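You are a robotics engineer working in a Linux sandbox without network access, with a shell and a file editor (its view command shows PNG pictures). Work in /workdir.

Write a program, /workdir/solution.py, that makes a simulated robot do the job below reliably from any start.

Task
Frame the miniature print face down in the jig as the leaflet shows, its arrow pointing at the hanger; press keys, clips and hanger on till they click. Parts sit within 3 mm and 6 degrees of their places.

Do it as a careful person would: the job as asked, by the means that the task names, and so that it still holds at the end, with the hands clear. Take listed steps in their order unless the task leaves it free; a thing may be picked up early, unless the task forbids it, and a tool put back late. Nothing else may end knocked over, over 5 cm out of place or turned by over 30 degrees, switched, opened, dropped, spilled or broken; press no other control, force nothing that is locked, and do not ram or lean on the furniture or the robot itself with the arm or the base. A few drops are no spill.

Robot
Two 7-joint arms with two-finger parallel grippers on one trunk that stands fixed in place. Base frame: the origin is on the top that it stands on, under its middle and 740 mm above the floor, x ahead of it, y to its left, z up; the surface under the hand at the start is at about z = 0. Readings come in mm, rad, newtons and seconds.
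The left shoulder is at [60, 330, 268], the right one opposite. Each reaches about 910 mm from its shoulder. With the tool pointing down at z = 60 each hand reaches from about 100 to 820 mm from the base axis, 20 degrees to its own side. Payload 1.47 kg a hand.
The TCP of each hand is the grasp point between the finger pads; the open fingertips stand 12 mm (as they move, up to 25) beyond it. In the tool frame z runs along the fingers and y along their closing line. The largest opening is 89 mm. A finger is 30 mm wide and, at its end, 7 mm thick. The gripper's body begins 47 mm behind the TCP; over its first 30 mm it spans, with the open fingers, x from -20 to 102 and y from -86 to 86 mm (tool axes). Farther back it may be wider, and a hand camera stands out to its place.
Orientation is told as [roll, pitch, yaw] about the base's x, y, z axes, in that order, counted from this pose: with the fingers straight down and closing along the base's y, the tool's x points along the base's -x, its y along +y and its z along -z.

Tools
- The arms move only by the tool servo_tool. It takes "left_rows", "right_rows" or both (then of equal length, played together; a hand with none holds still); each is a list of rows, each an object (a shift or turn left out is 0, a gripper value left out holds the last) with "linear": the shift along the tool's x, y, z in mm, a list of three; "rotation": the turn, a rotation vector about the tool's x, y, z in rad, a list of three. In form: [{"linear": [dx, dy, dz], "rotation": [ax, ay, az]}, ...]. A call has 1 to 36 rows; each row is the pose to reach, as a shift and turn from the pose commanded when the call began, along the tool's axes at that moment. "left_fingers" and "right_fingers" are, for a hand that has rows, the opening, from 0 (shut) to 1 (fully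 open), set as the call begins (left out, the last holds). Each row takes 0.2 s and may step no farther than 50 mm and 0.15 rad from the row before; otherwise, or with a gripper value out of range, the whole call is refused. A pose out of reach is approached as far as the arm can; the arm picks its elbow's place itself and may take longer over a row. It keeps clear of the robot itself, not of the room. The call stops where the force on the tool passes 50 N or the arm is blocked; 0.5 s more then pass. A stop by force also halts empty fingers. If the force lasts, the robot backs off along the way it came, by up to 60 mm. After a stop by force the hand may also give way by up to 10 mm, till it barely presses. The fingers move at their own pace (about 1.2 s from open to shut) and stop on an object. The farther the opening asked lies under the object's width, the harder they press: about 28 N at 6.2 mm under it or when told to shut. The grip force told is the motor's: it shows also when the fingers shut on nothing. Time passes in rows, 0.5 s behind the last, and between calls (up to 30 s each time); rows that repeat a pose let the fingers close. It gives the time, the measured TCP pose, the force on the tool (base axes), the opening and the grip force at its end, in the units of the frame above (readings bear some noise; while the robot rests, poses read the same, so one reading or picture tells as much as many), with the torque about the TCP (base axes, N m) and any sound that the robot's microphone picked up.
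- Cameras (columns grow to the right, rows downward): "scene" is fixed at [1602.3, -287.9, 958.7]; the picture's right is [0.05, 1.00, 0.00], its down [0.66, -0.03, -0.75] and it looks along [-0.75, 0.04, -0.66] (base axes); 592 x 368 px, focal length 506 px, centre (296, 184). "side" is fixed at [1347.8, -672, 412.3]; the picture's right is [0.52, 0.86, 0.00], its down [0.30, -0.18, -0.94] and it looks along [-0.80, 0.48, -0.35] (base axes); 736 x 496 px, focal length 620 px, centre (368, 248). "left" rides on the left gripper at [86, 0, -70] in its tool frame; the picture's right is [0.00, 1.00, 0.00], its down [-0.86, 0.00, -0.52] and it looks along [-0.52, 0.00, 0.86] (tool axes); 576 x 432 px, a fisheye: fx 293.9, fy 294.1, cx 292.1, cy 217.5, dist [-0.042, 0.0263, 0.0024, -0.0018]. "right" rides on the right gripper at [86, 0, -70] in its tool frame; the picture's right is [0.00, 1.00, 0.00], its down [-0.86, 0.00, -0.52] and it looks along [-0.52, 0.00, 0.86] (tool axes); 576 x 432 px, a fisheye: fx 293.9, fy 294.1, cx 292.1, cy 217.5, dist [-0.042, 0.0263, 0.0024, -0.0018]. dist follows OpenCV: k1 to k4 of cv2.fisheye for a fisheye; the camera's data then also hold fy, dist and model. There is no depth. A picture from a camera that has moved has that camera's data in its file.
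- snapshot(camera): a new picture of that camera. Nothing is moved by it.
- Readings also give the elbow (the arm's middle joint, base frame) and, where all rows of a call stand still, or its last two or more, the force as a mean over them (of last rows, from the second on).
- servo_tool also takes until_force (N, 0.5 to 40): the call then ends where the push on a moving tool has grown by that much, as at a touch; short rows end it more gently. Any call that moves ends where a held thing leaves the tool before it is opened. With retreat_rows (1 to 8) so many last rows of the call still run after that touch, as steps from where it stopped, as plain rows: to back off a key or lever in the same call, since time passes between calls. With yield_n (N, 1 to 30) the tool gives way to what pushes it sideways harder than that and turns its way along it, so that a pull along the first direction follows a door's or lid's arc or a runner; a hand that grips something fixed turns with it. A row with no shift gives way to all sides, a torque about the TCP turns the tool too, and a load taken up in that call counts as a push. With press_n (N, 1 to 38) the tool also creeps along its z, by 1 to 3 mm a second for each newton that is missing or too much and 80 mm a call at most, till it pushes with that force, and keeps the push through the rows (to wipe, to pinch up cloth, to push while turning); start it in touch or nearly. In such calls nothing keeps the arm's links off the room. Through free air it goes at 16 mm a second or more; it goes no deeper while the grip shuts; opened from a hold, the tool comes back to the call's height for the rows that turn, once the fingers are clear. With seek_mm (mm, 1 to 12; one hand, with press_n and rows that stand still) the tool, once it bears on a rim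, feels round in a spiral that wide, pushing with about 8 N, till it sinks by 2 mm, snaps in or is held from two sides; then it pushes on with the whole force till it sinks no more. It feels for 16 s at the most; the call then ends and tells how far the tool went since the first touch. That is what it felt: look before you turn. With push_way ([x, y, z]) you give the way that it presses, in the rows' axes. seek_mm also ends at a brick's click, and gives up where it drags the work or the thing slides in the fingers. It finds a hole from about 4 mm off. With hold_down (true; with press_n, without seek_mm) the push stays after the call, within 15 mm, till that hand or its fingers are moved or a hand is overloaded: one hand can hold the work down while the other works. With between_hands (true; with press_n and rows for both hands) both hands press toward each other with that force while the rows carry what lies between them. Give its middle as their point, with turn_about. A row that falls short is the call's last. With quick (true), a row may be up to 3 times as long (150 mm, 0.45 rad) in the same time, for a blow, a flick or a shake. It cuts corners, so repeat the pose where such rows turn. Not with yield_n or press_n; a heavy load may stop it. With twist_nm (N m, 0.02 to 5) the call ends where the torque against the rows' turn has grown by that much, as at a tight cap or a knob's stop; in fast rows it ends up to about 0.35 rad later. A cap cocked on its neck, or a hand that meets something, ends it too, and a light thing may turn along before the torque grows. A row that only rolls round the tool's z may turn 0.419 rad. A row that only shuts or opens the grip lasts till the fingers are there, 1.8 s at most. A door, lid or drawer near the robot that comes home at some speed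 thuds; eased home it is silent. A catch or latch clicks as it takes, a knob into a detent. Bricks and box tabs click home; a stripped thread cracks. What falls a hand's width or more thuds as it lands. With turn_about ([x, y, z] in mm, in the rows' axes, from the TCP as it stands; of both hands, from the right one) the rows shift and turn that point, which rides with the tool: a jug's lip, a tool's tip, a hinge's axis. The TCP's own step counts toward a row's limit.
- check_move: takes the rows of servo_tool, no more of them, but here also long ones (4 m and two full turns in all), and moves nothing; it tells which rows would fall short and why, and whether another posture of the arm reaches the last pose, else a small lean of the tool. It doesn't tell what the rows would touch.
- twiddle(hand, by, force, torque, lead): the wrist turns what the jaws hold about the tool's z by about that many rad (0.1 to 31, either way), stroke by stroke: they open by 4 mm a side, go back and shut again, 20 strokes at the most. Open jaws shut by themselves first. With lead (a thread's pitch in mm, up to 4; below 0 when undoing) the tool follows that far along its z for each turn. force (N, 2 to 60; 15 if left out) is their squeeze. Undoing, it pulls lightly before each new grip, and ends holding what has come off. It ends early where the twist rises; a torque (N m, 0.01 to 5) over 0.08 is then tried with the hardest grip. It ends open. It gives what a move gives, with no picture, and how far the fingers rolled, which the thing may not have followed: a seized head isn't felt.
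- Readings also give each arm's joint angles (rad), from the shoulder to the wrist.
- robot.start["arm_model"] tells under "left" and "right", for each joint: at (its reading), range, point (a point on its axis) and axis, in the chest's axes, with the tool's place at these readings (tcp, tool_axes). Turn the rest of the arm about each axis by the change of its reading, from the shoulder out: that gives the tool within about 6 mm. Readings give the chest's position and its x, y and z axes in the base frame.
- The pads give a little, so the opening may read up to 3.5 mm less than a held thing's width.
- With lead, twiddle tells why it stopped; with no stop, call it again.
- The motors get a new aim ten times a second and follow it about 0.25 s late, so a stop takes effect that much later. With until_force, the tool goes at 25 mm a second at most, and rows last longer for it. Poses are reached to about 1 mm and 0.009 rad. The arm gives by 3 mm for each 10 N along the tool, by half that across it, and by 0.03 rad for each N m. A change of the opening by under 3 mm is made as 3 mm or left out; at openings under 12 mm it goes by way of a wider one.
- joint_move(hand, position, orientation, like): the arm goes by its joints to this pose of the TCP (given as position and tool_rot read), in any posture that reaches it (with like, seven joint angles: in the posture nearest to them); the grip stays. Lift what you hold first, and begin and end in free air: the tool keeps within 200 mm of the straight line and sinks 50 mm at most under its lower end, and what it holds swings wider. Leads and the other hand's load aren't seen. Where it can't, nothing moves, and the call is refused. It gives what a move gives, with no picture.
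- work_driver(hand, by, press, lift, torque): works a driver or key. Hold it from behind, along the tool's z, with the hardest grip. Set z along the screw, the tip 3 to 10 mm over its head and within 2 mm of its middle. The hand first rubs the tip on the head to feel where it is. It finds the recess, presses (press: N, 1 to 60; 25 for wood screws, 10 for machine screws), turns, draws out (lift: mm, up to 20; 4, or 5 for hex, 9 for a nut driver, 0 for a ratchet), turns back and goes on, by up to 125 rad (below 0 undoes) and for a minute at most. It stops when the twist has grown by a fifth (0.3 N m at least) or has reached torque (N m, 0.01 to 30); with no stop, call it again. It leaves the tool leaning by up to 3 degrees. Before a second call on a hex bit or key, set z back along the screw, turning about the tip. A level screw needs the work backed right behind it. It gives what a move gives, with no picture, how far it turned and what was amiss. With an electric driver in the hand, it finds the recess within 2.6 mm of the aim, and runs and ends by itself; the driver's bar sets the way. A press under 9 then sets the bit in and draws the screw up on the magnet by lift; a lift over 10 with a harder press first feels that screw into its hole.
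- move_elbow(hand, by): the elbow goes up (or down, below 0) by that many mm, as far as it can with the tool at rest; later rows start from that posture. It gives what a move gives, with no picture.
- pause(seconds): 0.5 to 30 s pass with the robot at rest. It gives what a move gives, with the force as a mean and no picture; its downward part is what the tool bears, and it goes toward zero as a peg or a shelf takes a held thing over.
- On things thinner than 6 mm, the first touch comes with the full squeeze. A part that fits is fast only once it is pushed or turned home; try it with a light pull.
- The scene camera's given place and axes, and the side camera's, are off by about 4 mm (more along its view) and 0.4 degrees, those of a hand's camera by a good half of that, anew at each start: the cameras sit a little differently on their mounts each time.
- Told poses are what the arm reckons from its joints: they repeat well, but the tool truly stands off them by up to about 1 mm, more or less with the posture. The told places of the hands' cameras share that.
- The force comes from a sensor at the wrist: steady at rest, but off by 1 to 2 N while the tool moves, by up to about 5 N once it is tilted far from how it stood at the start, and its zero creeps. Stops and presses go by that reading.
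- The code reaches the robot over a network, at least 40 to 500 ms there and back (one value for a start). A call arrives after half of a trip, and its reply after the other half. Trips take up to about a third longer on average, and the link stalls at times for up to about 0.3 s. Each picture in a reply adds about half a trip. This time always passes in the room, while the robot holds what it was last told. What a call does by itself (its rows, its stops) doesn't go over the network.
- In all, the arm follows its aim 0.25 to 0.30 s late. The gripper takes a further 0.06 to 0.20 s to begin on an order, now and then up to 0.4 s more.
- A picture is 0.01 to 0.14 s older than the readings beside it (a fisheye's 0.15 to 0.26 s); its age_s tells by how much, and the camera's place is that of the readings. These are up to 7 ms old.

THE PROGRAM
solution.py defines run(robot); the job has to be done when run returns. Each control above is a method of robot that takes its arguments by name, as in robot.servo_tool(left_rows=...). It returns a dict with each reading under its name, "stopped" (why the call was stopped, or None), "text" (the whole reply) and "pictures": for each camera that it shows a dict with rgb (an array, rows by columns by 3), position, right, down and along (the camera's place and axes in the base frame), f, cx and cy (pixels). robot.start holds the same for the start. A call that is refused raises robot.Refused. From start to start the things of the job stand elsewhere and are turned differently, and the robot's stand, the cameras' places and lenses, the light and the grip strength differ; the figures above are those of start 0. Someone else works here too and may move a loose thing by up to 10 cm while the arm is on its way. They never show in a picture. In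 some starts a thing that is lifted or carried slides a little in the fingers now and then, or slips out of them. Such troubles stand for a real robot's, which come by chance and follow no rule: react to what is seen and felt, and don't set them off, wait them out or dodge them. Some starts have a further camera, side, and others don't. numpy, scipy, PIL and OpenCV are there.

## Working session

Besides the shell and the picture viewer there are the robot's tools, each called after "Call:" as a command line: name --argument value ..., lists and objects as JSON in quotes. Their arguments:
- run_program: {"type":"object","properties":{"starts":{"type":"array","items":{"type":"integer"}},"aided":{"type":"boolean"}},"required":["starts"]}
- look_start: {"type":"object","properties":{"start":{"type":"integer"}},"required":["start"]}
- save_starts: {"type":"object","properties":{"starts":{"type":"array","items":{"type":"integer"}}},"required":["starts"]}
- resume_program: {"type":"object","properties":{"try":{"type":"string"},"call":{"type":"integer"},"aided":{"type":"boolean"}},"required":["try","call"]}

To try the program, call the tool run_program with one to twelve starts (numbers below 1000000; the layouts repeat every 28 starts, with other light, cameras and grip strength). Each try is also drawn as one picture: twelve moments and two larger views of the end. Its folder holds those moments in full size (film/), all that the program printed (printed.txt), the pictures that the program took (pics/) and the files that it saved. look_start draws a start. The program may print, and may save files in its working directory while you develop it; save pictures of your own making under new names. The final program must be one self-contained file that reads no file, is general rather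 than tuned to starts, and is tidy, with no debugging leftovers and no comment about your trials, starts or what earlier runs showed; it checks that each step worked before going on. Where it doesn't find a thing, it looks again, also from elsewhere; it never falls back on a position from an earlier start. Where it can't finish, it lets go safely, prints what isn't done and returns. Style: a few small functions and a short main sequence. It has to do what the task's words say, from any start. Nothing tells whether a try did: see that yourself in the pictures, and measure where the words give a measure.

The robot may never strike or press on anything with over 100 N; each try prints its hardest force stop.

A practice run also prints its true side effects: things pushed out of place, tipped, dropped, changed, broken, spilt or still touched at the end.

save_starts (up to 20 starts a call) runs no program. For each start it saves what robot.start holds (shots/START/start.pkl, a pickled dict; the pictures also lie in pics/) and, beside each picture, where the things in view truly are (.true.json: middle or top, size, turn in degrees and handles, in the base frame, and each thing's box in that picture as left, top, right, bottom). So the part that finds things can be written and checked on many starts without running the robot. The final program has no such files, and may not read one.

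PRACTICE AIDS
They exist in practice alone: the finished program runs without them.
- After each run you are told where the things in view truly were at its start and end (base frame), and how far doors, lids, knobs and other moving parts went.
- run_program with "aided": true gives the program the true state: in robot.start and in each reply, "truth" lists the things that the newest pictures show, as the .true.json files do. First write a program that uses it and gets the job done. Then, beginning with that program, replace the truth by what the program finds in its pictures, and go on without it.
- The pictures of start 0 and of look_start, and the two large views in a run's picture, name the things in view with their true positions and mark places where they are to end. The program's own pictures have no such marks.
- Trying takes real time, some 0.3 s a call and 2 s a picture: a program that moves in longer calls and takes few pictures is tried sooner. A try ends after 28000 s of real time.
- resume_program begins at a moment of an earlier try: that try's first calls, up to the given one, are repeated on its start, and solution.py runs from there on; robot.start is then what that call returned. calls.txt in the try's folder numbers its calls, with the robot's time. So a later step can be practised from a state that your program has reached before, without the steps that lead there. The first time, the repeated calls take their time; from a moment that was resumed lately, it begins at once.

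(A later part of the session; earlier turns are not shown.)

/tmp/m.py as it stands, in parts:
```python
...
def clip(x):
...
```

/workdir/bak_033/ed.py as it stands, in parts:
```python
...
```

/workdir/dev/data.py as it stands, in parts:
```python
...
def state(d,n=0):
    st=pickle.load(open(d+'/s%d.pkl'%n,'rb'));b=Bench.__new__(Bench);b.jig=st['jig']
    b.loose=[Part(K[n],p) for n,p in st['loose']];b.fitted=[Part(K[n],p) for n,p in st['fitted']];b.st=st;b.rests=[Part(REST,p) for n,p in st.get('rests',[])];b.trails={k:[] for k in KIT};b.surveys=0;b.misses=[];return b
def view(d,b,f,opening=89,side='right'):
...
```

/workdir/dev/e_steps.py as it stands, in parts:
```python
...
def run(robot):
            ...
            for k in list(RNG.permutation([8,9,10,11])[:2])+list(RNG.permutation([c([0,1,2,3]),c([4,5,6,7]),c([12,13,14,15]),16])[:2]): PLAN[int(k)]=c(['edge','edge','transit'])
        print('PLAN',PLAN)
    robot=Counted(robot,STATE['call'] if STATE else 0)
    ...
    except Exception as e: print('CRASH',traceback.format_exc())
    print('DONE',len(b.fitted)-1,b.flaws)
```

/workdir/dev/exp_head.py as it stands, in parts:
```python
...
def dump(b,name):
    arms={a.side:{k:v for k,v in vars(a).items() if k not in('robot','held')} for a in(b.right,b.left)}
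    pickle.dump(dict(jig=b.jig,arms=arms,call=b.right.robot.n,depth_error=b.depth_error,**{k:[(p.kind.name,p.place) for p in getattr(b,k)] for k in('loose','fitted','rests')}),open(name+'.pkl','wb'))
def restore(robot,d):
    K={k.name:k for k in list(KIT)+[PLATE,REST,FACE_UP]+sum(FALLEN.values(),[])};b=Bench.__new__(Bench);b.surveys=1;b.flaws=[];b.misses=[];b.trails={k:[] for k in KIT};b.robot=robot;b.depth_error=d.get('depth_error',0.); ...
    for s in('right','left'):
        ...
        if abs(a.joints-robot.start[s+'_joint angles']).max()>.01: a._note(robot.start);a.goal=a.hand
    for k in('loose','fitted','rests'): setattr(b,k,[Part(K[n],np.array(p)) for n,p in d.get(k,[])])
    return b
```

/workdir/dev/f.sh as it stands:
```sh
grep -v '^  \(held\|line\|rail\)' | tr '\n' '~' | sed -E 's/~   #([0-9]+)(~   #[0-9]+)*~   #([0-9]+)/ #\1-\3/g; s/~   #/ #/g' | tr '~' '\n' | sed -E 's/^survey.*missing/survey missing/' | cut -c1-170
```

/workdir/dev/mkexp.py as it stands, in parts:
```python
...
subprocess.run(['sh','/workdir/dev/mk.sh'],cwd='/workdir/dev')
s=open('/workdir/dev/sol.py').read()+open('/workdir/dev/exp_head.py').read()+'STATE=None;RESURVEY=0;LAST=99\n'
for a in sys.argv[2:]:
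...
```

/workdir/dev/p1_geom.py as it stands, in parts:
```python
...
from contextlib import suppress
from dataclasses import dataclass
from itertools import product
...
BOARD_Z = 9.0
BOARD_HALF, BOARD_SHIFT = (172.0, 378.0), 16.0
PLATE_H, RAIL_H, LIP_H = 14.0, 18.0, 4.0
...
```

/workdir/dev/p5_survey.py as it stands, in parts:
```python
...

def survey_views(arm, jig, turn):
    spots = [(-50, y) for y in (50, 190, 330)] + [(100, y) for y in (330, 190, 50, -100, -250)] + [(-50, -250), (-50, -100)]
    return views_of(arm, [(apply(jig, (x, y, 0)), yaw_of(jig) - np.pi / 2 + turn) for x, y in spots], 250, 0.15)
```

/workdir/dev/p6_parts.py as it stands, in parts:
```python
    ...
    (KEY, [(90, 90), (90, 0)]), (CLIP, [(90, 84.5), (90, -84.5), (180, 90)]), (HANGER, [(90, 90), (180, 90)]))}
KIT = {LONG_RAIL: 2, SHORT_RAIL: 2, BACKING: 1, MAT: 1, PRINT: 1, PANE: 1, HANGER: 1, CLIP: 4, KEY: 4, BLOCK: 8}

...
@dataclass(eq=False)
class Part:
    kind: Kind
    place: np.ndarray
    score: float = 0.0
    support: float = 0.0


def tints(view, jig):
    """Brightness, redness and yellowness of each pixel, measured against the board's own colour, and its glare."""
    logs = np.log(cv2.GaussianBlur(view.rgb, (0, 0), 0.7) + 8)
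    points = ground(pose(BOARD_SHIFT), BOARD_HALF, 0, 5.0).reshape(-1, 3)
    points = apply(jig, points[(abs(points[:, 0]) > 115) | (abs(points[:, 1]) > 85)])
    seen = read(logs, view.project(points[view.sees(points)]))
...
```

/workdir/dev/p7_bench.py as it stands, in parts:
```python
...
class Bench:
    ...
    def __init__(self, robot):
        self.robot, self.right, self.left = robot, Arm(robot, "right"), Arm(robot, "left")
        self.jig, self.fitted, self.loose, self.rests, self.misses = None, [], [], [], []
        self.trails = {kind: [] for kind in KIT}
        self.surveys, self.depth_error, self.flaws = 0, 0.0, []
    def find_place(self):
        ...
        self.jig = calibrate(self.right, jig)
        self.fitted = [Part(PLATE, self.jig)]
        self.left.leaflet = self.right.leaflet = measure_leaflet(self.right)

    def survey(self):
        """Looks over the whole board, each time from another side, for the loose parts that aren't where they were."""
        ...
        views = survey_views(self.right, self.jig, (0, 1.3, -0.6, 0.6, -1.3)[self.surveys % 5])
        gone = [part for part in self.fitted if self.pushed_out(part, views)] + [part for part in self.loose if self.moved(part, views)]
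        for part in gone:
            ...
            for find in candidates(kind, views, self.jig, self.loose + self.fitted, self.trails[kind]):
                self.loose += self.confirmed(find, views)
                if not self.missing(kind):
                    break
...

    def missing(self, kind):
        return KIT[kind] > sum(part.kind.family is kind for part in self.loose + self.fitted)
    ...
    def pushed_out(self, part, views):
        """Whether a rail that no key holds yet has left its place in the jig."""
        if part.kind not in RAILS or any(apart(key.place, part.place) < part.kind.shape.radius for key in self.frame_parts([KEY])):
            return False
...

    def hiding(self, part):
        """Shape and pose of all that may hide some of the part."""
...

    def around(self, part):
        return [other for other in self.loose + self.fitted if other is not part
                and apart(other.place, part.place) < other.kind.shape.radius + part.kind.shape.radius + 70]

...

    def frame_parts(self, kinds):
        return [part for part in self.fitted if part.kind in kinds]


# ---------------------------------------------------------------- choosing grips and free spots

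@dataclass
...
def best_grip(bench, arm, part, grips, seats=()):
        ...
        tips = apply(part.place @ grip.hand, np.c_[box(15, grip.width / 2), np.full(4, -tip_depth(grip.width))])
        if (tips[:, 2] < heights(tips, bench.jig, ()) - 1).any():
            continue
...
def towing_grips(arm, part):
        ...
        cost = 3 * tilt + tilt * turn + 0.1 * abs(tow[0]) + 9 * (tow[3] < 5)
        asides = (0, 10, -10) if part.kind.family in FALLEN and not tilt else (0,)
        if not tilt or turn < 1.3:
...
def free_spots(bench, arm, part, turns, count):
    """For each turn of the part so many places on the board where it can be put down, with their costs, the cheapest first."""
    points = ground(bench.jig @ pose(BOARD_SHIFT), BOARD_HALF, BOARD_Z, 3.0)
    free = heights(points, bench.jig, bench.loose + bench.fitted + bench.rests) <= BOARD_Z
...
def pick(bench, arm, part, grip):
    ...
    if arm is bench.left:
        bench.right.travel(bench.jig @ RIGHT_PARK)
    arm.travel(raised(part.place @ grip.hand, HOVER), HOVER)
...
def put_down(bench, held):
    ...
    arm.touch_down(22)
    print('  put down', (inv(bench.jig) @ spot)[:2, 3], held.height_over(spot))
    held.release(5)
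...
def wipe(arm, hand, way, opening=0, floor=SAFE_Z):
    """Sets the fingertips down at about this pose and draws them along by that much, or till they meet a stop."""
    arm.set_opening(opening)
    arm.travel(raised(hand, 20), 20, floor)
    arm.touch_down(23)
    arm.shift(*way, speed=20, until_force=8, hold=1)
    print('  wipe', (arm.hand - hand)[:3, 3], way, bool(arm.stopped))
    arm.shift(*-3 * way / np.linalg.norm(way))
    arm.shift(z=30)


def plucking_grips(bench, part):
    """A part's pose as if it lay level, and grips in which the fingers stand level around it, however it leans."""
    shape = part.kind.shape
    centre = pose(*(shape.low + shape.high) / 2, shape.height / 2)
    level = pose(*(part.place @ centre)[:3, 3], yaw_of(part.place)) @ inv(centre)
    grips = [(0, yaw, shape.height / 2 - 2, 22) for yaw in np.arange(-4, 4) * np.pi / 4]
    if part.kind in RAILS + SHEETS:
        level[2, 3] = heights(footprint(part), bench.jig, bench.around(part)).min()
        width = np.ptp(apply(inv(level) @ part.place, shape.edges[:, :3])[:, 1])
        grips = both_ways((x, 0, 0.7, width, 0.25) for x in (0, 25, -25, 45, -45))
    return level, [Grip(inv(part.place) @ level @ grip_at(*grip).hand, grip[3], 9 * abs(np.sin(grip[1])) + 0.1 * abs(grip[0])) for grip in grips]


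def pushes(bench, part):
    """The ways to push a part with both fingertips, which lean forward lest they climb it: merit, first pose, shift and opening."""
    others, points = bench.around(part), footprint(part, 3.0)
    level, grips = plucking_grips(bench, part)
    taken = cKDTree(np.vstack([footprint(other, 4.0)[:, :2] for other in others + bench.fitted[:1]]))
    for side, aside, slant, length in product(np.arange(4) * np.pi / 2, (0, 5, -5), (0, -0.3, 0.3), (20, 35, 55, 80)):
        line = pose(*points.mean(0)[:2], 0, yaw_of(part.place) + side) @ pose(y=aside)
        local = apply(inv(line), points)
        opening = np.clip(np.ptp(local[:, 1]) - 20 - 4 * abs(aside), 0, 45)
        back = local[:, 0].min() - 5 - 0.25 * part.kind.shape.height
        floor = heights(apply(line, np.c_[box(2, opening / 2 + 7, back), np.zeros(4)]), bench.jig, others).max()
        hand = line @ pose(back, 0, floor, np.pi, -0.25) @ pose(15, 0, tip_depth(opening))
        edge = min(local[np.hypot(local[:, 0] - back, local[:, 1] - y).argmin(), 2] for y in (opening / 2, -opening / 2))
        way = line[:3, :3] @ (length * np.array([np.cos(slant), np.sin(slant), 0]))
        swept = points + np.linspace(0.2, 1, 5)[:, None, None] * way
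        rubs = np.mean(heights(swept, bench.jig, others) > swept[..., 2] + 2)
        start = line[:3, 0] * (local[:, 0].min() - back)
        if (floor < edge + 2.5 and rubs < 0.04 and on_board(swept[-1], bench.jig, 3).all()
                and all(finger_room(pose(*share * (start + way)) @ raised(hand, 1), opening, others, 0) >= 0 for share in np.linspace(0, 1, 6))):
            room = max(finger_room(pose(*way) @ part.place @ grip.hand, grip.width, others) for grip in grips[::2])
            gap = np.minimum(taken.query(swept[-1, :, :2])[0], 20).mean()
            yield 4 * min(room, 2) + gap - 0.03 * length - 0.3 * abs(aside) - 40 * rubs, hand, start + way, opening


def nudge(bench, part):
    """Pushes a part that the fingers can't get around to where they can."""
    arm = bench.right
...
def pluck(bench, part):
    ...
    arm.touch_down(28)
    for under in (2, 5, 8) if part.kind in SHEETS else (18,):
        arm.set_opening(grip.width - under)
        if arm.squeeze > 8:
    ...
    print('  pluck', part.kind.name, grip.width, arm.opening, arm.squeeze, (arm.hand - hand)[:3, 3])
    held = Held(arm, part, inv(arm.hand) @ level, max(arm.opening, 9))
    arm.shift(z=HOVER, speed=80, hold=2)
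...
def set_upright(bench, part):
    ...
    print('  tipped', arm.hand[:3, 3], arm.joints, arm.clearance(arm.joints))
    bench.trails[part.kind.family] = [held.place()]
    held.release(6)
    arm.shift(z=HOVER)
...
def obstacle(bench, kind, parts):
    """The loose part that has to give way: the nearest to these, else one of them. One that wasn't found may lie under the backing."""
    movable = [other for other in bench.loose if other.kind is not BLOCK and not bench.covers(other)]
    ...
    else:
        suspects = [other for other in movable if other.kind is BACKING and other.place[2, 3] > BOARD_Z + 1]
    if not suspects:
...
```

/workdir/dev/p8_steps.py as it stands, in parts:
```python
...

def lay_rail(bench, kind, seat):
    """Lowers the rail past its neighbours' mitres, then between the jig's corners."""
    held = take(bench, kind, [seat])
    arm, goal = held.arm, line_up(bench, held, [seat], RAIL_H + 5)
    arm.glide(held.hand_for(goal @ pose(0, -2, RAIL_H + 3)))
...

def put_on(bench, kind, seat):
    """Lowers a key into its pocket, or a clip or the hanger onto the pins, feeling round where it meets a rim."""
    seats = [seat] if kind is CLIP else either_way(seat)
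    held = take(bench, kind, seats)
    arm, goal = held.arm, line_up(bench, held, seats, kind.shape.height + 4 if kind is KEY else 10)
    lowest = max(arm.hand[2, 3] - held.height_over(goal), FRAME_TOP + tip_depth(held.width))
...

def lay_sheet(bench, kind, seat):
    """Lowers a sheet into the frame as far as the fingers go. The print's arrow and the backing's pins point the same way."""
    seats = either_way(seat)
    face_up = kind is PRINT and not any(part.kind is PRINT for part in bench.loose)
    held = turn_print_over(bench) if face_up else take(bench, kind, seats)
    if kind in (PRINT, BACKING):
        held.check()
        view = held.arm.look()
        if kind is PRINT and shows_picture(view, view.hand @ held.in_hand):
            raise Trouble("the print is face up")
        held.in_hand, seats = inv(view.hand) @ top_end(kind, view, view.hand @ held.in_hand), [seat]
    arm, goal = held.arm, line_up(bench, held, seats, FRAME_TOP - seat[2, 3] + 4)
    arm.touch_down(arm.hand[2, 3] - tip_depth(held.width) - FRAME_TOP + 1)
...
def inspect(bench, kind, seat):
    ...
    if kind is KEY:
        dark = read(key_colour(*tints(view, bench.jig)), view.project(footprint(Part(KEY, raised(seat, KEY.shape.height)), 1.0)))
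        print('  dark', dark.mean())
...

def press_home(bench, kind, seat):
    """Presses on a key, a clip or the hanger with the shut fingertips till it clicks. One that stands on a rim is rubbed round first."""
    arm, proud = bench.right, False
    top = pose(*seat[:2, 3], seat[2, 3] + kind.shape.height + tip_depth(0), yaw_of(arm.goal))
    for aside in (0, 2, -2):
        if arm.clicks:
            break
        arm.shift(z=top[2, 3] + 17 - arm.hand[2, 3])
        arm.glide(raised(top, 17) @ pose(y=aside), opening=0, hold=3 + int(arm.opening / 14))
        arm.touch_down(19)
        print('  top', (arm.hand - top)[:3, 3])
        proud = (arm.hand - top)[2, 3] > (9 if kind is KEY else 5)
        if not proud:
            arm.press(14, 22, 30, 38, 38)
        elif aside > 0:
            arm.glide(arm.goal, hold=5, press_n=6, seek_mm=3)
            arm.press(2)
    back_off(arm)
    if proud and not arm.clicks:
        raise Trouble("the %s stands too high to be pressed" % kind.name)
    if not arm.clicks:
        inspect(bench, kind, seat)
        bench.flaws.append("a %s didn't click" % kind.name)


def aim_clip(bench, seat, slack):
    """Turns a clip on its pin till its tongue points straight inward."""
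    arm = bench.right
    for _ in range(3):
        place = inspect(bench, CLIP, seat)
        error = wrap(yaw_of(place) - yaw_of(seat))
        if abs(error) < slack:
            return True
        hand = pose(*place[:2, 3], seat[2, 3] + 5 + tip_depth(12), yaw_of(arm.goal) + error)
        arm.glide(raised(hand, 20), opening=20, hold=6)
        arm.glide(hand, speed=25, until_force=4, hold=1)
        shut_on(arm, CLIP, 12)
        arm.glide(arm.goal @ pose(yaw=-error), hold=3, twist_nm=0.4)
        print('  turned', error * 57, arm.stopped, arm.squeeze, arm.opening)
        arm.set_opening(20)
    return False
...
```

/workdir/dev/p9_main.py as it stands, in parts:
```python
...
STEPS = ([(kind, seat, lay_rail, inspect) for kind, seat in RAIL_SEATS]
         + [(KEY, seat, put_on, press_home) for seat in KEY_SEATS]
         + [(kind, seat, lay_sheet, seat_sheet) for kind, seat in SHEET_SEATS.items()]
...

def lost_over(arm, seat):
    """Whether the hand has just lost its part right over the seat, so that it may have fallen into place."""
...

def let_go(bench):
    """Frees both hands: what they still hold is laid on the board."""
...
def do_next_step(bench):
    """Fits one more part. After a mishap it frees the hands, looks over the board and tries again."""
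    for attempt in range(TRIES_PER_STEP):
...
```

```bash
cd /workdir; cp -r dev bak_036; cd dev; grep -c refused ../runs/035*/log.txt | tr '\n' ' '; grep -h -A1 "refused" ../runs/036*/log.txt ../runs/035*/log.txt | cut -c1-200 | head -12; python3 - <<'E'
from ed import *
import re
# board apart from the jig
s=open('p6_parts.py').read();a=s.index('def tints')
s=s[:a]+re.sub(r'\bjig\b','board',s[a:]);open('p6_parts.py','w').write(s)
sub('p6_parts.py','''    points = ground(pose(BOARD_SHIFT), BOARD_HALF, 0, 5.0).reshape(-1, 3)
    points = apply(board, points[(abs(points[:, 0]) > 115) | (abs(points[:, 1]) > 85)])''','''    points = ground(pose(), BOARD_HALF, 0, 5.0).reshape(-1, 3)
    points = apply(board, points[(abs(points[:, 0] - JIG_ON_BOARD) > 115) | (abs(points[:, 1]) > 85)])''')
sub('p6_parts.py','board @ pose(BOARD_SHIFT)','board',0)
sub('p1_geom.py','BOARD_HALF, BOARD_SHIFT = (172.0, 378.0), 16.0','BOARD_HALF, JIG_ON_BOARD = (172.0, 378.0), -16.0')
sub('p5_survey.py','''def survey_views(arm, jig, turn):
    spots = [(-50, y) for y in (50, 190, 330)] + [(100, y) for y in (330, 190, 50, -100, -250)] + [(-50, -250), (-50, -100)]
    return views_of(arm, [(apply(jig, (x, y, 0)), yaw_of(jig) - np.pi / 2 + turn) for x, y in spots], 250, 0.15)''',
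'''def survey_views(arm, board, turn):
    spots = [(-66, y) for y in (50, 190, 330)] + [(84, y) for y in (330, 190, 50, -100, -250)] + [(-66, -250), (-66, -100)]
    return views_of(arm, [(apply(board, (x, y, 0)), yaw_of(board) - np.pi / 2 + turn) for x, y in spots], 250, 0.15)''')
s=open('p7_bench.py').read()
s=s.replace('bench.jig @ pose(BOARD_SHIFT)','bench.board')
keep=['bench.jig @ RIGHT_PARK','(inv(bench.jig) @ spot)']
for i,k in enumerate(keep): s=s.replace(k,'@@%d'%i)
s=s.replace('bench.jig','bench.board')
for i,k in enumerate(keep): s=s.replace('@@%d'%i,k)
a=s.index('    def survey(self)');s=s[:a]+s[a:].replace('self.jig','self.board')
open('p7_bench.py','w').write(s)
sub('p8_steps.py','tints(view, bench.jig)','tints(view, bench.board)')
sub('p7_bench.py','''        self.jig, self.fitted, self.loose, self.rests, self.misses = None, [], [], [], []
''','''        self.jig = self.board = None
        self.fitted, self.loose, self.rests, self.misses = [], [], [], []
''')
sub('p7_bench.py','''        self.fitted = [Part(PLATE, self.jig)]
''','''        self.board, self.fitted = self.jig @ pose(-JIG_ON_BOARD), [Part(PLATE, self.jig)]
''')
sub('p7_bench.py','''        gone = [part for part in self.fitted if self.pushed_out''','''        self.follow_jig(best_views(views, self.jig[:3, 3], 4))
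        gone = [part for part in self.fitted if self.pushed_out''')
sub('p7_bench.py','''    def missing(self, kind):''','''    def follow_jig(self, views):
        """The jig stands loose on the board. Where it has been pushed, all that is fitted in it has gone along."""
        found = narrowed(views, JIG, [self.jig @ pose(x, y, yaw=turn) for x, y, turn in TRIALS[:30, :3] * (20, 20, 0.2)] + [self.jig], (7, 7, 0, 0, 0, 0.06))
        best = max(found + [fit(views, JIG, self.jig, (0.7, 0.7, 0, 0, 0, 0.005))], key=lambda found: found.support)
        shift = best.place @ inv(self.jig)
        print('  jig', best.support, six_of(inv(self.jig) @ best.place)[[0, 1, 5]] * [1, 1, 57])
        if best.support > 0.5 and apart(best.place, self.jig) + 70 * abs(yaw_of(shift)) > 1.2:
            self.jig = best.place
            for part in self.fitted:
                part.place = shift @ part.place

    def missing(self, kind):''')
E
grep -n "jig" p7_bench.py | cut -c1-160
```

```text
../runs/035_start28/log.txt:0 ../runs/035_start29/log.txt:0 ../runs/035_start30/log.txt:1 ../runs/035_start31/log.txt:0 ../runs/035_start32/log.txt:0 ../runs/035_start33/log.txt:2 ../runs/035_start34/log.txt:0 ../runs/035_start35/log.txt:0 ../runs/035_start36/log.txt:0 ../runs/035_start37/log.txt:0 ../runs/035_start39/log.txt:0 ../runs/035_start47/log.txt:0   refused 2 [ 2.   -1.06 -1.9   1.57 -1.04  1.29 -0.52] [ 0.17  0.26  0.    2.13 -0.    0.75  2.53]
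   #99
--
  refused 2 [ 0.36  0.01  0.02  2.3  -0.    0.83 -1.68] [ 0.89  0.51  0.    1.89 -0.92  1.54  2.5 ]
  tipped [ 478.6 -123.3   33.2] [ 0.9   0.74 -0.03  1.84 -0.93  1.41  2.64] 16.746956051008382
--
  refused 2 [ 0.41  0.15  0.04  2.02 -0.01  0.97 -2.62] [ 0.89  0.54  0.    1.75 -0.93  1.59  2.4 ]
  tipped [504.4 -94.6  32.5] [ 0.89  0.82 -0.01  1.7  -0.95  1.45  2.58] 16.404372785027277
--
  refused 2 [ 2.09  0.45 -1.84  1.89  0.38  1.47  2.82] [ 0.54 -0.07  0.    1.94  0.    1.28 -2.29]
  refused 1 [ 2.09  0.45 -1.84  1.89  0.38  1.47  2.82] [ 1.32  0.19 -0.92  1.92  0.19  1.37  0.26]
   !! ['heard: thud', 'stopped (right hand): the held thing left the tool; the commanded pose is now the measured one']
12:    """The two arms, the jig and all that is known about the parts. trails tells where each kind was last moved from and to,
17:        self.jig = self.board = None
23:        """Finds the jig and the leaflet. Where the hands hide the jig, they rise and the cameras look again."""
27:            jig = find_jig(views)
28:            if jig is not None:
34:            raise Trouble("the jig is not in sight")
35:        self.left.leaflet = self.right.leaflet = find_leaflet(views, jig)
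37:        self.jig = calibrate(self.right, jig)
38:        self.board, self.fitted = self.jig @ pose(-JIG_ON_BOARD), [Part(PLATE, self.jig)]
45:        self.follow_jig(best_views(views, self.jig[:3, 3], 4))
59:    def follow_jig(self, views):
60:        """The jig stands loose on the board. Where it has been pushed, all that is fitted in it has gone along."""
61:        found = narrowed(views, JIG, [self.jig @ pose(x, y, yaw=turn) for x, y, turn in TRIALS[:30, :3] * (20, 20, 0.2)] + [self.jig], (7, 7, 0, 0, 0, 0.06))
62:        best = max(found + [fit(views, JIG, self.jig, (0.7, 0.7, 0, 0, 0, 0.005))], key=lambda found: found.support)
63:        shift = best.place @ inv(self.jig)
64:        print('  jig', best.support, six_of(inv(self.jig) @ best.place)[[0, 1, 5]] * [1, 1, 57])
65:        if best.support > 0.5 and apart(best.place, self.jig) + 70 * abs(yaw_of(shift)) > 1.2:
66:            self.jig = best.place
82:        """Whether a rail that no key holds yet has left its place in the jig."""
312:        bench.right.travel(bench.jig @ RIGHT_PARK)
356:    print('  put down', (inv(bench.jig) @ spot)[:2, 3], held.height_over(spot))
472:    """Surveys the board, rights what leans or has fallen over and takes what is loose off the jig."""
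```

```bash
cd /workdir/dev; python3 - <<'E'
from ed import *
# parts
sub('p6_parts.py','''class Part:
    kind: Kind
    place: np.ndarray
    score: float = 0.0
    support: float = 0.0
''','''class Part:
    """found counts the surveys before the one that found it: a part that was found late has been moved or has fallen."""
    kind: Kind
    place: np.ndarray
    score: float = 0.0
    support: float = 0.0
    found: int = 0
    pressed: bool = False
''')
sub('p6_parts.py','''KIT = {LONG_RAIL''','''KEY_ON_ITS_HEAD = toppled_kind(KEY, np.pi, np.pi / 2)
KIT = {LONG_RAIL''')
sub('p7_bench.py','''                self.loose += self.confirmed(find, views)
''','''                self.loose += [replace(part, found=self.surveys) for part in self.confirmed(find, views)]
''')
sub('p1_geom.py','import dataclass','import dataclass, replace')
sub('p7_bench.py','''        if part.kind not in RAILS or any(apart(key.place, part.place) < part.kind.shape.radius for key in self.frame_parts([KEY])):''','''        if part.kind not in RAILS or self.keys_in(part):''')
sub('p7_bench.py','''    def frame_parts(self, kinds):
        return [part for part in self.fitted if part.kind in kinds]
''','''    def frame_parts(self, kinds):
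        return [part for part in self.fitted if part.kind in kinds]

    def keys_in(self, rail):
        return [key for key in self.frame_parts([KEY]) if abs((inv(rail.place) @ key.place)[1, 3]) < 5]
''')
sub('p7_bench.py','asides = (0, 10, -10) if','asides = (0, 10, -10, 17, -17) if')
sub('p7_bench.py','''    bench.trails[part.kind.family] = [held.place()]
    held.release(6)''','''    bench.trails[part.kind.family] = [pose(*-30 * arm.hand[:3, 0]) @ held.place()]
    held.release(6)''')
# plucking
swap('p7_bench.py','def plucking_grips','def pushes','''def plucking_grips(bench, part):
    """A part's pose as if it lay level, and grips in which the fingers stand level around it, however it leans."""
    shape = part.kind.shape
    centre = pose(*(shape.low + shape.high) / 2, shape.height / 2)
    level = pose(*(part.place @ centre)[:3, 3], yaw_of(part.place)) @ inv(centre)
    points = apply(inv(level) @ part.place, shape.edges[:, :3])
    widths = {yaw: 2 * abs(apply(pose(yaw=-yaw), points)[:, 1]).max() for yaw in np.arange(-4, 4) * np.pi / 4}
    grips = [(0, yaw, shape.height / 2 - 2, width + 4) for yaw, width in widths.items()]
    if part.kind in RAILS + SHEETS:
        level[2, 3] = heights(footprint(part), bench.board, bench.around(part)).min()
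        grips = both_ways((x, 0, 0.7, np.ptp(points[:, 1]), 0.25) for x in (0, 25, -25, 45, -45))
    return level, [Grip(inv(part.place) @ level @ grip_at(*grip).hand, grip[3], 0.1 * abs(grip[0]) + grip[3] - min(widths.values())) for grip in grips]


''')
sub('p7_bench.py','''else (18,):
        arm.set_opening(grip.width - under)''','''else (grip.width,):
        arm.set_opening(grip.width - under)''')
sub('p7_bench.py','''    held = Held(arm, part, inv(arm.hand) @ level, max(arm.opening, 9))''','''    held = Held(arm, part, inv(arm.hand) @ (part.place if part.kind in FALLEN[CLIP] else level), max(arm.opening, 9))''')
# steps
sub('p8_steps.py','''def lay_rail(bench, kind, seat):
    """Lowers the rail past its neighbours' mitres, then between the jig's corners."""
    held = take(bench, kind, [seat])
    arm, goal = held.arm, line_up(bench, held, [seat], RAIL_H + 5)''','''def lay_rail(bench, held, seats):
    """Lowers the rail past its neighbours' mitres, then between the jig's corners."""
    arm, goal = held.arm, line_up(bench, held, seats, RAIL_H + 5)''')
sub('p8_steps.py','''def put_on(bench, kind, seat):
    """Lowers a key into its pocket, or a clip or the hanger onto the pins, feeling round where it meets a rim."""
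    seats = [seat] if kind is CLIP else either_way(seat)
    held = take(bench, kind, seats)
    arm, goal = held.arm, line_up(''','''def put_on(bench, held, seats):
    """Lowers a key into its pocket, or a clip or the hanger onto the pins, feeling round where it meets a rim."""
    arm, kind = held.arm, held.part.kind
    goal = line_up(''')
sub('p8_steps.py','''def lay_sheet(bench, kind, seat):
    """Lowers a sheet into the frame as far as the fingers go. The print's arrow and the backing's pins point the same way."""
    seats = either_way(seat)
    face_up = kind is PRINT and not any(part.kind is PRINT for part in bench.loose)
    held = turn_print_over(bench) if face_up else take(bench, kind, seats)
    if kind in (PRINT, BACKING):
        held.check()
        view = held.arm.look()''','''def lay_sheet(bench, held, seats):
    """Lowers a sheet into the frame as far as the fingers go. The print's arrow and the backing's pins point the same way."""
    arm, kind = held.arm, held.part.kind
    if kind in (PRINT, BACKING):
        held.check()
        view = arm.look()''')
sub('p8_steps.py','''top_end(kind, view, view.hand @ held.in_hand), [seat]
    arm, goal = held.arm, line_up(bench, held, seats, FRAME_TOP - seat[2, 3] + 4)''','''top_end(kind, view, view.hand @ held.in_hand), seats[:1]
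    goal = line_up(bench, held, seats, FRAME_TOP - seats[0][2, 3] + 4)''')
swap('p8_steps.py','def press_home','def aim_clip','''def press_home(bench, kind, seat):
    """Presses on a key, a clip or the hanger with the shut fingertips till it clicks. One that stands on a rim is rubbed round first."""
    arm, proud = bench.right, False
    top = pose(*seat[:2, 3], seat[2, 3] + kind.shape.height + tip_depth(0), yaw_of(arm.goal))
    for aside in (0, 2, -2):
        if arm.clicks:
            break
        arm.shift(z=top[2, 3] + 17 - arm.hand[2, 3])
        arm.glide(raised(top, 17) @ pose(y=aside), opening=0, hold=3 + int(arm.opening / 14))
        arm.touch_down(19)
        print('  top', (arm.hand - top)[:3, 3])
        proud = (arm.hand - top)[2, 3] > (9 if kind is KEY else 5)
        if not proud:
            arm.press(14, 22, 30, 38, 38)
        elif aside > 0:
            arm.glide(arm.goal, hold=5, press_n=6, seek_mm=3)
            arm.press(2)
    back_off(arm)
    if proud and not arm.clicks:
        raise Trouble("the %s stands too high to be pressed" % kind.name)
    if not arm.clicks:
        inspect(bench, kind, seat)


def leave_loose(bench, kind, seat):
    """Keys are pressed only once all four are in, so that a rail can still be lifted for one that is on its head."""
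    bench.right.shift(z=25)


def press_key(bench, key):
    """A key that has fallen may be on its head, which doesn't show. It then doesn't click, and has to come out again."""
    arm, top = bench.right, raised(key.place, KEY.shape.height + tip_depth(0) + 17)
    arm.clicks = 0
    arm.travel(min((top @ pose(yaw=turn * np.pi / 4) for turn in range(8)),
                   key=lambda hand: awkwardness(arm, hand) + abs(yaw_of(inv(arm.goal) @ hand))), 20, FRAME_TOP + 15)
    bench.fitted.remove(key)
    bench.trails[KEY] = [key.place]
    press_home(bench, KEY, key.place)
    bench.fitted.append(key)
    rails = [rail for rail in bench.frame_parts(RAILS) if key in bench.keys_in(rail) and not any(other.pressed for other in bench.keys_in(rail))]
    if key.found and rails and not arm.clicks:
        lift_out(bench, min(rails, key=lambda rail: np.linalg.norm(rail.place[:2, 3] - arm.shoulder[:2])), key)
    key.pressed, key.clicked = True, bool(arm.clicks)


def lift_out(bench, rail, wrong):
    """Lifts a rail out of the jig, and its keys with it, and lays them apart on the board."""
    keys = {key: inv(rail.place) @ key.place for key in bench.keys_in(rail)}
    bench.fitted = [part for part in bench.fitted if part is not rail and part not in keys]
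    bench.loose.append(rail)
    put_down(bench, pick(bench, bench.right, rail, best_grip(bench, bench.right, rail, fitting_grips(rail.kind))))
    for key, link in keys.items():
        key.kind, key.place = (KEY_ON_ITS_HEAD, rail.place @ link @ pose(yaw=np.pi / 2)) if key is wrong else (KEY, rail.place @ link)
        bench.loose.append(key)
    for key in keys:
        move_away(bench, key)
    raise Trouble("a key was on its head")


''')
E
```

```text
(no output)
```

```bash
cd /workdir/dev; python3 - <<'E'
from ed import *
sub('p6_parts.py','''    pressed: bool = False
''','''    pressed: bool = False
    clicked: bool = False
''')
sub('p7_bench.py','-30 * arm.hand[:3, 0]','-60 * arm.hand[:3, 0]')
sub('p8_steps.py','any(other.pressed for other','any(other.clicked for other')
sub('p8_steps.py','''    put_down(bench, pick(bench, bench.right, rail, best_grip(bench, bench.right, rail, fitting_grips(rail.kind))))
''','''    move_away(bench, rail)
''')
sub('p9_main.py','put_on, press_home) for seat in KEY_SEATS','put_on, leave_loose) for seat in KEY_SEATS')
swap('p9_main.py','def lost_over','def let_go','''def lost_over(held, seat):
    """Whether the hand has just lost its part right over the seat, so that it may have fallen into place."""
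    miss = inv(seat) @ held.place()
    return not held.still_held() and np.hypot(*miss[:2, 3]) < 6 and miss[2, 3] < 40 and abs(yaw_of(miss @ miss)) < 0.2


def fit_part(bench, kind, seat, bring, finish):
    seat, bench.right.clicks = bench.jig @ seat, 0
    seats = either_way(seat) if kind.shape.period == np.pi else [seat]
    face_up = kind is PRINT and not any(part.kind is PRINT for part in bench.loose)
    held = turn_print_over(bench) if face_up else take(bench, kind, seats)
    try:
        bring(bench, held, seats)
    except Trouble:
        if not lost_over(held, seat):
            raise
        print('  lost over the seat')
        held.part.found = bench.surveys
        held.release()
    bench.trails[kind].append(seat)
    finish(bench, kind, seat)
    bench.fitted.append(replace(held.part, place=seat, pressed=False, clicked=bench.right.clicks > 0))
    bench.misses.clear()


def advance(bench):
    """Fits the next part or, once all keys are in, presses one: first the one that is least sure to click."""
    keys = bench.frame_parts([KEY])
    waiting = [key for key in keys if not (key.pressed or key.clicked)]
    if waiting and len(keys) == KIT[KEY]:
        press_key(bench, max(waiting, key=lambda key: key.found))
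    else:
        fit_part(bench, *steps_left(bench)[0])


''')
sub('p9_main.py','''    """Fits one more part. After''','''    """Does one more step. After''')
sub('p9_main.py','return fit_part(bench, *steps_left(bench)[0])','return advance(bench)')
sub('p9_main.py','''    for flaw in bench.flaws:
''','''    for flaw in bench.flaws + ["a %s didn't click" % part.kind.name for part in bench.frame_parts(FALLEN) if not part.clicked]:
''')
# wipe and pushes
sub('p7_bench.py','''    arm.touch_down(23)
    arm.shift(*way, speed=20, until_force=8, hold=1)
    print('  wipe', (arm.hand - hand)[:3, 3], way, bool(arm.stopped))
    arm.shift(*-3 * way / np.linalg.norm(way))
''','''    arm.touch_down(23)
    start, back = raised(arm.goal, 0.7), -3 * way / np.linalg.norm(way)
    print('  wipe down', (arm.hand - hand)[:3, 3], arm.force)
    arm.shift(*back + (0, 0, 4))
    arm.glide(pose(*back / 3) @ start, hold=1)
    arm.glide(pose(*way) @ start, speed=20, until_force=5, hold=1)
    print('  wipe', (arm.hand - hand)[:3, 3], way, bool(arm.stopped), arm.force)
    arm.shift(*back)
''')
sub('p7_bench.py','"""Sets the fingertips down at about this pose and draws them along by that much, or till they meet a stop."""','"""Feels for the surface at about this pose and draws the fingertips along just over it, by that much or till they meet a stop."""')
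sub('p7_bench.py','''    def around(self, part):
        return [other for other in self.loose + self.fitted if other is not part
                and apart(other.place, part.place) < other.kind.shape.radius + part.kind.shape.radius + 70]''','''    def around(self, part, within=70):
        return [other for other in self.loose + self.fitted if other is not part
                and apart(other.place, part.place) < other.kind.shape.radius + part.kind.shape.radius + within]''')
swap('p7_bench.py','def pushes','def nudge','''def pushes(bench, part):
    """The ways to push a part with both fingertips, which lean forward lest they climb it: merit, first pose, shift and opening."""
    others, points, grips = bench.around(part, 130), footprint(part, 3.0), plucking_grips(bench, part)[1]
    taken = cKDTree(np.vstack([footprint(other, 4.0)[:, :2] for other in others]))
    for axes, side, aside in product((part.place, bench.jig), np.arange(4) * np.pi / 2, (0, 5, -5, 10, -10)):
        line = pose(*points.mean(0)[:2], 0, yaw_of(axes) + side) @ pose(y=aside)
        local, ahead = apply(inv(line), points), line[:3, 0]
        opening = np.clip(np.ptp(local[:, 1]) - 20 - 2 * abs(aside), 0, 45)
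        back = local[:, 0].min() - 5 - 0.25 * part.kind.shape.height
        floor = heights(apply(line, np.c_[box(2, opening / 2 + 7, back), np.zeros(4)]), bench.board, others).max()
        hand = line @ pose(back, 0, floor, np.pi, -0.25) @ pose(15, 0, tip_depth(opening))
        met = local[[np.argmin(local[:, 0] + 50 * (abs(local[:, 1] - y) > 4)) for y in (opening / 2 + 3, -opening / 2 - 3)]]
        fault = 0.3 * abs(aside) + 0.3 * np.ptp(met[:, 0]) + 0.3 * max(floor - local[:, 2].min(), 0)
        rubs = [np.mean(heights(points + length * ahead, bench.board, others) > points[:, 2] + 2) for length in range(0, 121, 5)]
        for length in range(0, 121, 5) if floor < met[:, 2].min() + 2.5 else ():
            shift, way = pose(*length * ahead), (length + met[:, 0].min() - back) * ahead
            if (rubs[length // 5] > min(rubs[:length // 5 + 1]) + 0.012 or not on_board(apply(shift, points), bench.board, 3).all()
                    or finger_room(pose(*way) @ raised(hand, 1), opening, others, 0) < 0):
                break
            if length in (20, 35, 55, 85, 120) and finger_room(raised(hand, 1), opening, others, 0) >= 0:
                room = max(finger_room(shift @ part.place @ grip.hand, grip.width, others) for grip in grips[::2])
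                gap = np.minimum(taken.query(apply(shift, points)[:, :2])[0], 20).mean()
                yield 4 * min(room, 2) + gap - 0.03 * length - fault, hand, way, opening


''')
sub('exp_head.py','[(p.kind.name,p.place) for p in getattr(b,k)]','[(p.kind.name,p.place,p.found,p.pressed,p.clicked) for p in getattr(b,k)]')
sub('exp_head.py','dict(jig=b.jig,','dict(jig=b.jig,board=b.board,surveys=b.surveys,')
sub('exp_head.py',"b.jig=np.array(d['jig'])","b.jig=np.array(d['jig']);b.board=d.get('board',b.jig@pose(16));b.surveys=d.get('surveys',1)")
sub('exp_head.py',"[Part(K[n],np.array(p)) for n,p in d.get(k,[])]","[Part(K[n],np.array(p),0,0,*(r or (0,k=='fitted',k=='fitted'))) for n,p,*r in d.get(k,[])]")
sub('data.py',"b.jig=st['jig']","b.jig=st['jig'];b.board=st.get('board',b.jig@pose(16))")
sub('data.py',"for n,p in st[","for n,p,*_ in st[",0)
sub('data.py',"for n,p in st.get","for n,p,*_ in st.get",0)
sub('e_steps.py',"print('DONE',len(b.fitted)-1,b.flaws)","print('DONE',len(b.fitted)-1,b.flaws+[p.kind.name+' no click' for p in b.frame_parts(FALLEN) if not p.clicked])")
sub('e_steps.py',"        print('PLAN',PLAN)","        if globals().get('FIXED'): PLAN.clear();PLAN.update(FIXED(RNG,c))\n        print('PLAN',PLAN)")
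E
sh mk.sh; cat > t1.py <<'E'
from data import *
import time
for run,ks,n in(('036_start50',None,99),('036_start46',None,99),('035_start31',None,0),('036_start29',None,99)):
    d,get,L=looks(run);b=state(d,n)
    log=open(d+'/log.txt').read().split('\n')
    # last look index before each survey's first 'gone'
    idx=[];last=0
    for l in log:
        if l.startswith('   #'): last=int(l[4:])
        if l.startswith('gone'): idx.append(last)
    for k in idx[::max(1,len(idx)//5)]:
        b=state(d,n);V=[get(i) for i in range(k-9,k+1)];t=time.time();b.follow_jig(best_views(V,b.jig[:3,3],4));print(run,k,'%.1fs'%(time.time()-t))
E
python3 t1.py
```

```text
  jig 0.922906 [0.27 0.11 0.03]
036_start50 15 10.1s
  jig 0.7567259 [ 0.11 -0.13  0.07]
036_start50 135 9.8s
  jig 0.72611684 [0.27 0.19 0.  ]
036_start50 218 8.1s
  jig 0.7172854 [-5.89 -5.5   4.62]
036_start50 275 8.0s
  jig 0.6701886 [-14.3   -9.38   9.8 ]
036_start50 318 8.3s
  jig 0.8919052 [ 0.02  0.26 -0.03]
036_start46 15 7.6s
  jig 0.6245803 [-0.39  3.48 -1.71]
036_start46 227 8.2s
  jig 0.70641965 [-1.38  3.09 -1.78]
036_start46 390 8.8s
  jig 0.69235665 [-0.19  3.29 -1.71]
036_start46 524 8.5s
  jig 0.74669105 [-0.57  3.28 -1.73]
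036_start46 681 7.3s
  jig 0.9296345 [-0.16  0.21  0.04]
035_start31 15 7.2s
  jig 0.64138645 [-0.29  0.21  0.07]
035_start31 82 7.5s
  jig 0.9531502 [-0.18  0.01 -0.04]
036_start29 15 8.2s
  jig 0.7335913 [-0.32  0.04  0.  ]
036_start29 72 7.4s
  jig 0.80424905 [ 0.01  0.13 -0.04]
036_start29 91 6.8s
  jig 0.7735562 [-0.08 -0.36  0.  ]
036_start29 103 7.0s
  jig 0.76496387 [ 0.28  0.13 -0.01]
036_start29 115 8.0s
  jig 0.71789306 [-0.33  0.04 -0.03]
036_start29 136 7.6s
  jig 0.7335327 [-0.16  0.07 -0.03]
036_start29 148 7.1s
  jig 0.8007018 [-0.18  0.16 -0.06]
036_start29 175 7.8s
  jig 0.7640761 [-0.04 -0.21  0.04]
036_start29 212 7.9s
```

```bash
cd /workdir/dev; python3 - <<'E'
from ed import *
sub('p7_bench.py','''        found = narrowed(views, JIG, [self.jig @ pose(x, y, yaw=turn) for x, y, turn in TRIALS[:30, :3] * (20, 20, 0.2)] + [self.jig], (7, 7, 0, 0, 0, 0.06))
        best = max(found + [fit(views, JIG, self.jig, (0.7, 0.7, 0, 0, 0, 0.005))], key=lambda found: found.support)
''','''        seeds = [self.jig] + [self.jig @ pose(x, y, yaw=turn) for x, y, turn in TRIALS[1:9, :3] * (12, 12, 0.12)]
        best = max(narrowed(views, JIG, seeds, (7, 7, 0, 0, 0, 0.06)), key=lambda found: found.support, default=Fit(self.jig))
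''')
E
sh mk.sh; sed -n '/^STEP 1 /,$p' ../runs/036_start48/log.txt | cut -c1-170 | sed 's/^survey.*missing/survey missing/' | sh f.sh | head -50; grep -n "long rail\|rail" ../runs/036_start48/printed.txt | head; ls ../runs/036_start48
```

```text
STEP 1 long rail call 82 #23
  pick long rail support 0.94 [-0.34  0.02  0.02 -0.01] cost 0.0 tilt 0.0 width 30 twist -0.44
  grip 30.0 27.3 [ 0.05  0.3  -0.32] twist -0.412 #24
FAULT edge long rail [ 31. -92.  59.]
TROUBLE dropped 96 #25
  lost at [ 616.37 -305.99   67.67] #26-35
gone ['pane', 'clip', 'key'] #36-38
  examine 3 [ 683.07 -395.59    9.  ] [9.] clip 0.86/0.86 [ 691.75 -399.24    9.04] tilt 0.00 #39-41
  examine 3 [ 693.82 -278.01    9.  ] [9.] key 0.91/0.91 [ 693.93 -277.02    9.1 ] tilt 0.00
survey missing ['long  #42
  pick backing support 0.88 [-0.05  0.29 -0.52  0.  ] cost 0.0 tilt 0.0 width 55 twist 0.077
  grip 54.8 27.1 [ 0.35  0.41 -0.05] twist 0.08 #43
  spot 0.7714133023620839
  put down [ 31. 153.] 9.482255054258143 #44-53
gone ['pane', 'backing']
survey short ra:0.66 short ra:0.55 mat:0.69 hanger:0.61 clip:0.47 clip:0.44 clip:0.44 key:0.61 key:0.58 key:0.47 clip:0.86 key:0.91 backing:0.64 face-up :0.32 pane:0.43 m
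  pick backing support 0.86 [ 0.26 -0.13 -0.23 -0.  ] cost 0.0 tilt 0.0 width 55 twist -0.99
  grip 54.8 26.9 [0.07 0.04 0.17] twist -0.86 #55
  spot 1.1483909099777652
  refused 2 [ 2.09  0.45 -1.84  1.89  0.38  1.47  2.82] [ 0.54 -0.07  0.    1.94  0.    1.28 -2.29]
  refused 1 [ 2.09  0.45 -1.84  1.89  0.38  1.47  2.82] [ 1.32  0.19 -0.92  1.92  0.19  1.37  0.26]
   !! ['heard: thud', 'stopped (right hand): the held thing left the tool; the commanded pose is now the measured one']
TROUBLE the right arm was stopped on its way 214 #56
  lost at [451.73 -96.33 260.73] #57-66
gone ['key', 'clip', 'pane'] #67-69
  examine 3 [ 683.29 -395.34    9.  ] [9.] clip 0.85/0.85 [ 691.92 -399.29    8.99] tilt 0.00 #70-72
  examine 3 [309.99 -31.87   9.  ] [9.] key 0.81/0.81 [309.89 -32.27   9.46] tilt 0.00
survey short ra:0.66 short ra:0.55 mat:0.69 hanger:0.61 clip:0.47 clip:0.44 clip:0.44 key:0.61 key:0.47 key:0.91 face-up :0.32 backing:0.61 pane:0.46 clip:0.85 key:0.81 m
TROUBLE no long rail is in sight and free 273 #73-83
gone ['key', 'face-up print', 'pane', 'clip'] #84-86
  examine 3 [410.6   96.16  17.  ] [ 9. 18.] fallen clip 0.53/0.53 [409.84  96.76   8.2 ] tilt 0.00 #87-89
  examine 3 [412.09  97.36  17.  ] [ 9. 18.] fallen clip 0.52/0.58 [413.23 100.04   7.15] tilt 0.06 #90-92
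  examine 3 [ 683.71 -396.05    9.  ] [9.] clip 0.81/0.81 [ 691.9  -399.32    9.19] tilt 0.00 #93-95
  examine 3 [ 694.73 -277.57    9.  ] [9.] key 0.90/0.90 [ 693.86 -276.91    9.42] tilt 0.00
survey short ra:0.66 short ra:0.55 mat:0.69 hanger:0.61 clip:0.47 clip:0.44 clip:0.44 key:0.61 key:0.47 backing:0.61 key:0.81 long rai:0.32 face-up :0.37 pane:0.41 clip:0
  pick long rail support 0.91 [ 0.21  0.1  -0.   -0.  ] cost 0.0 tilt 0.0 width 30 twist 0.026
  grip 30.0 26.9 [ 0.28  0.05 -0.07] twist 0.031
   !! ['stopped in row 6 (right hand): the held thing left the tool; the commanded pose is now the measured one']
TROUBLE the long rail is not in the fingers 365 #97
  lost at [ 618.19 -306.06   83.58] #98-107
gone ['block', 'pane', 'key'] #108-110
  examine 3 [ 694.32 -276.99    9.  ] [9.] key 0.91/0.91 [ 693.78 -277.05    9.19] tilt 0.00
survey short ra:0.66 short ra:0.55 mat:0.69 hanger:0.61 clip:0.47 clip:0.44 clip:0.44 key:0.61 key:0.47 backing:0.61 key:0.81 face-up :0.37 clip:0.81 pane:0.43 key:0.91 m
TROUBLE no long rail is in sight and free 412 #111-121
gone ['clip', 'clip', 'clip', 'pane', 'block'] #122-124
  examine 3 [ 682.97 -395.34    9.  ] [9.] clip 0.83/0.83 [ 691.66 -399.21    9.16] tilt 0.00 #125-127
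  examine 3 [346.11 -83.58   9.  ] [9.] clip 0.80/0.80 [352.32 -77.55   9.34] tilt 0.00 #128-130
  examine 3 [ 748.53 -298.4     9.  ] [9.] clip 0.80/0.80 [ 747.18 -289.45    8.98] tilt 0.00
survey short ra:0.66 short ra:0.55 mat:0.69 hanger:0.61 clip:0.44 key:0.61 key:0.47 backing:0.61 key:0.81 face-up :0.37 key:0.91 pane:0.48 clip:0.83 clip:0.80 clip:0.80 m
TROUBLE no long rail is in sight and free 483 #131-141
1:Not done no long rail is in sight and free
calls.txt
film
film.png
log.txt
looks.pkl
pics
printed.txt
s0.pkl
s1.pkl
s99.pkl
solution.py
```

```bash
cd /workdir/dev; python3 - <<'E'
from ed import *
sub('p7_bench.py','[replace(part, found=self.surveys) for part in self.confirmed(find, views)]','[self.recognised(part, gone) for part in self.confirmed(find, views)]')
sub('p7_bench.py','''    def hiding(self, part):''','''    def recognised(self, part, gone):
        """A part that turns up again just where it was is the same as before."""
        same = [old for old in gone if old.kind.family is part.kind.family and overlap(part, old) > 0.8
                and np.linalg.norm((old.place - part.place)[:3, 3]) < 2.5]
        return same[0] if same else replace(part, found=self.surveys)

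    def hiding(self, part):''')
sub('p7_bench.py','One that wasn\'t found may lie under the backing.','One that wasn\'t found may lie under a fallen sheet.')
sub('p7_bench.py','if other.kind is BACKING and other.place[2, 3] > BOARD_Z + 1]','if other.kind in SHEETS and other.found and other.place[2, 3] > BOARD_Z + 1]')
sub('p8_steps.py','''            raise Trouble("the print is face up")''','''            held.part.kind = FACE_UP
            raise Trouble("the print is face up")''')
E
sh mk.sh; cat > t2.py <<'E'
from data import *
d,get,L=looks('036_start48');ims=[]
for k0,last in((26,(616.37,-305.99)),(98,(618.19,-306.06)),(111,(618.19,-306.06))):
    b=state(d,1);b.surveys=1;V=[get(i) for i in range(k0,k0+10)]
    b.loose=[p for p in b.loose if p.kind is not LONG_RAIL]
    seat=b.jig@RAIL_SEATS[1][1];tr=[pose(*last,60,yaw_of(seat))]
    print('--',k0)
    for n,f in enumerate(candidates(LONG_RAIL,V,b.board,b.loose+b.fitted,tr)):
        if n>5: break
        print('%.2f %.2f'%(f.score,f.support),six_of(inv(b.jig)@f.place)*S,[(o.kind.name,round(overlap(f,o),2),rests_on(f,o)) for o in b.around(f) if mistaken(f,o)])
        if n==0: first=f
    for v in best_views(V,np.r_[last,20],2): ims.append(crop(v,draw(v,LONG_RAIL.shape,first.place,k=2),np.r_[last,20],250,2))
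show(ims,3)
E
python3 t2.py
```

```text
-- 26
0.24 0.68 [ -1.11 -42.75  14.57   0.16   0.12   0.04] [('long rail', np.float64(0.98), np.False_)]
0.12 0.47 [-117.67  282.58    0.      0.      0.      8.54] [('short rail', np.float64(0.53), np.False_)]
0.11 0.44 [ -68.88 -337.95   -0.      0.      0.    -69.64] [('short rail', np.float64(0.52), np.False_)]
0.09 0.52 [ -50.14 -388.97   -0.      0.      0.    -69.89] [('short rail', np.float64(0.53), np.False_)]
0.07 0.40 [ 33.69 -98.81  15.02  -7.95  -7.83  43.34] []
0.05 0.36 [-65.2  291.05   0.     0.     0.     9.27] [('short rail', np.float64(0.52), np.False_)]
-- 98
0.28 0.63 [ -0.5  -41.84  12.39   0.32   1.9    0.12] [('long rail', np.float64(0.97), np.False_)]
0.22 0.57 [ -49.3  -389.51   -0.      0.      0.    -70.1 ] [('short rail', np.float64(0.53), np.False_)]
0.12 0.49 [ -67.11 -340.58   -0.      0.      0.    -69.94] [('short rail', np.float64(0.53), np.False_)]
0.09 0.40 [-117.49  282.48    0.      0.      0.      8.54] [('short rail', np.float64(0.53), np.False_)]
0.08 0.36 [ 38.03 -94.51  11.77  11.38   7.47  51.09] []
0.06 0.37 [   1.65 -141.78    7.39   12.19   -7.04   49.38] []
-- 111
0.12 0.46 [ -66.94 -341.26   -0.      0.      0.    -69.85] [('short rail', np.float64(0.54), np.False_)]
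0.12 0.42 [  32.32 -104.76   14.61   11.42   -3.29   49.37] []
0.11 0.46 [-118.56  282.69    0.      0.      0.      8.48] [('short rail', np.float64(0.54), np.False_)]
0.09 0.51 [ -49.54 -389.16   -0.      0.      0.    -70.13] [('short rail', np.float64(0.54), np.False_)]
0.07 0.44 [-67.21 290.63   0.     0.     0.     8.72] [('short rail', np.float64(0.54), np.False_)]
0.06 0.35 [ -8.17 -47.07   9.94  -1.08 -10.77  11.05] [('long rail', np.float64(0.76), np.False_)]
```

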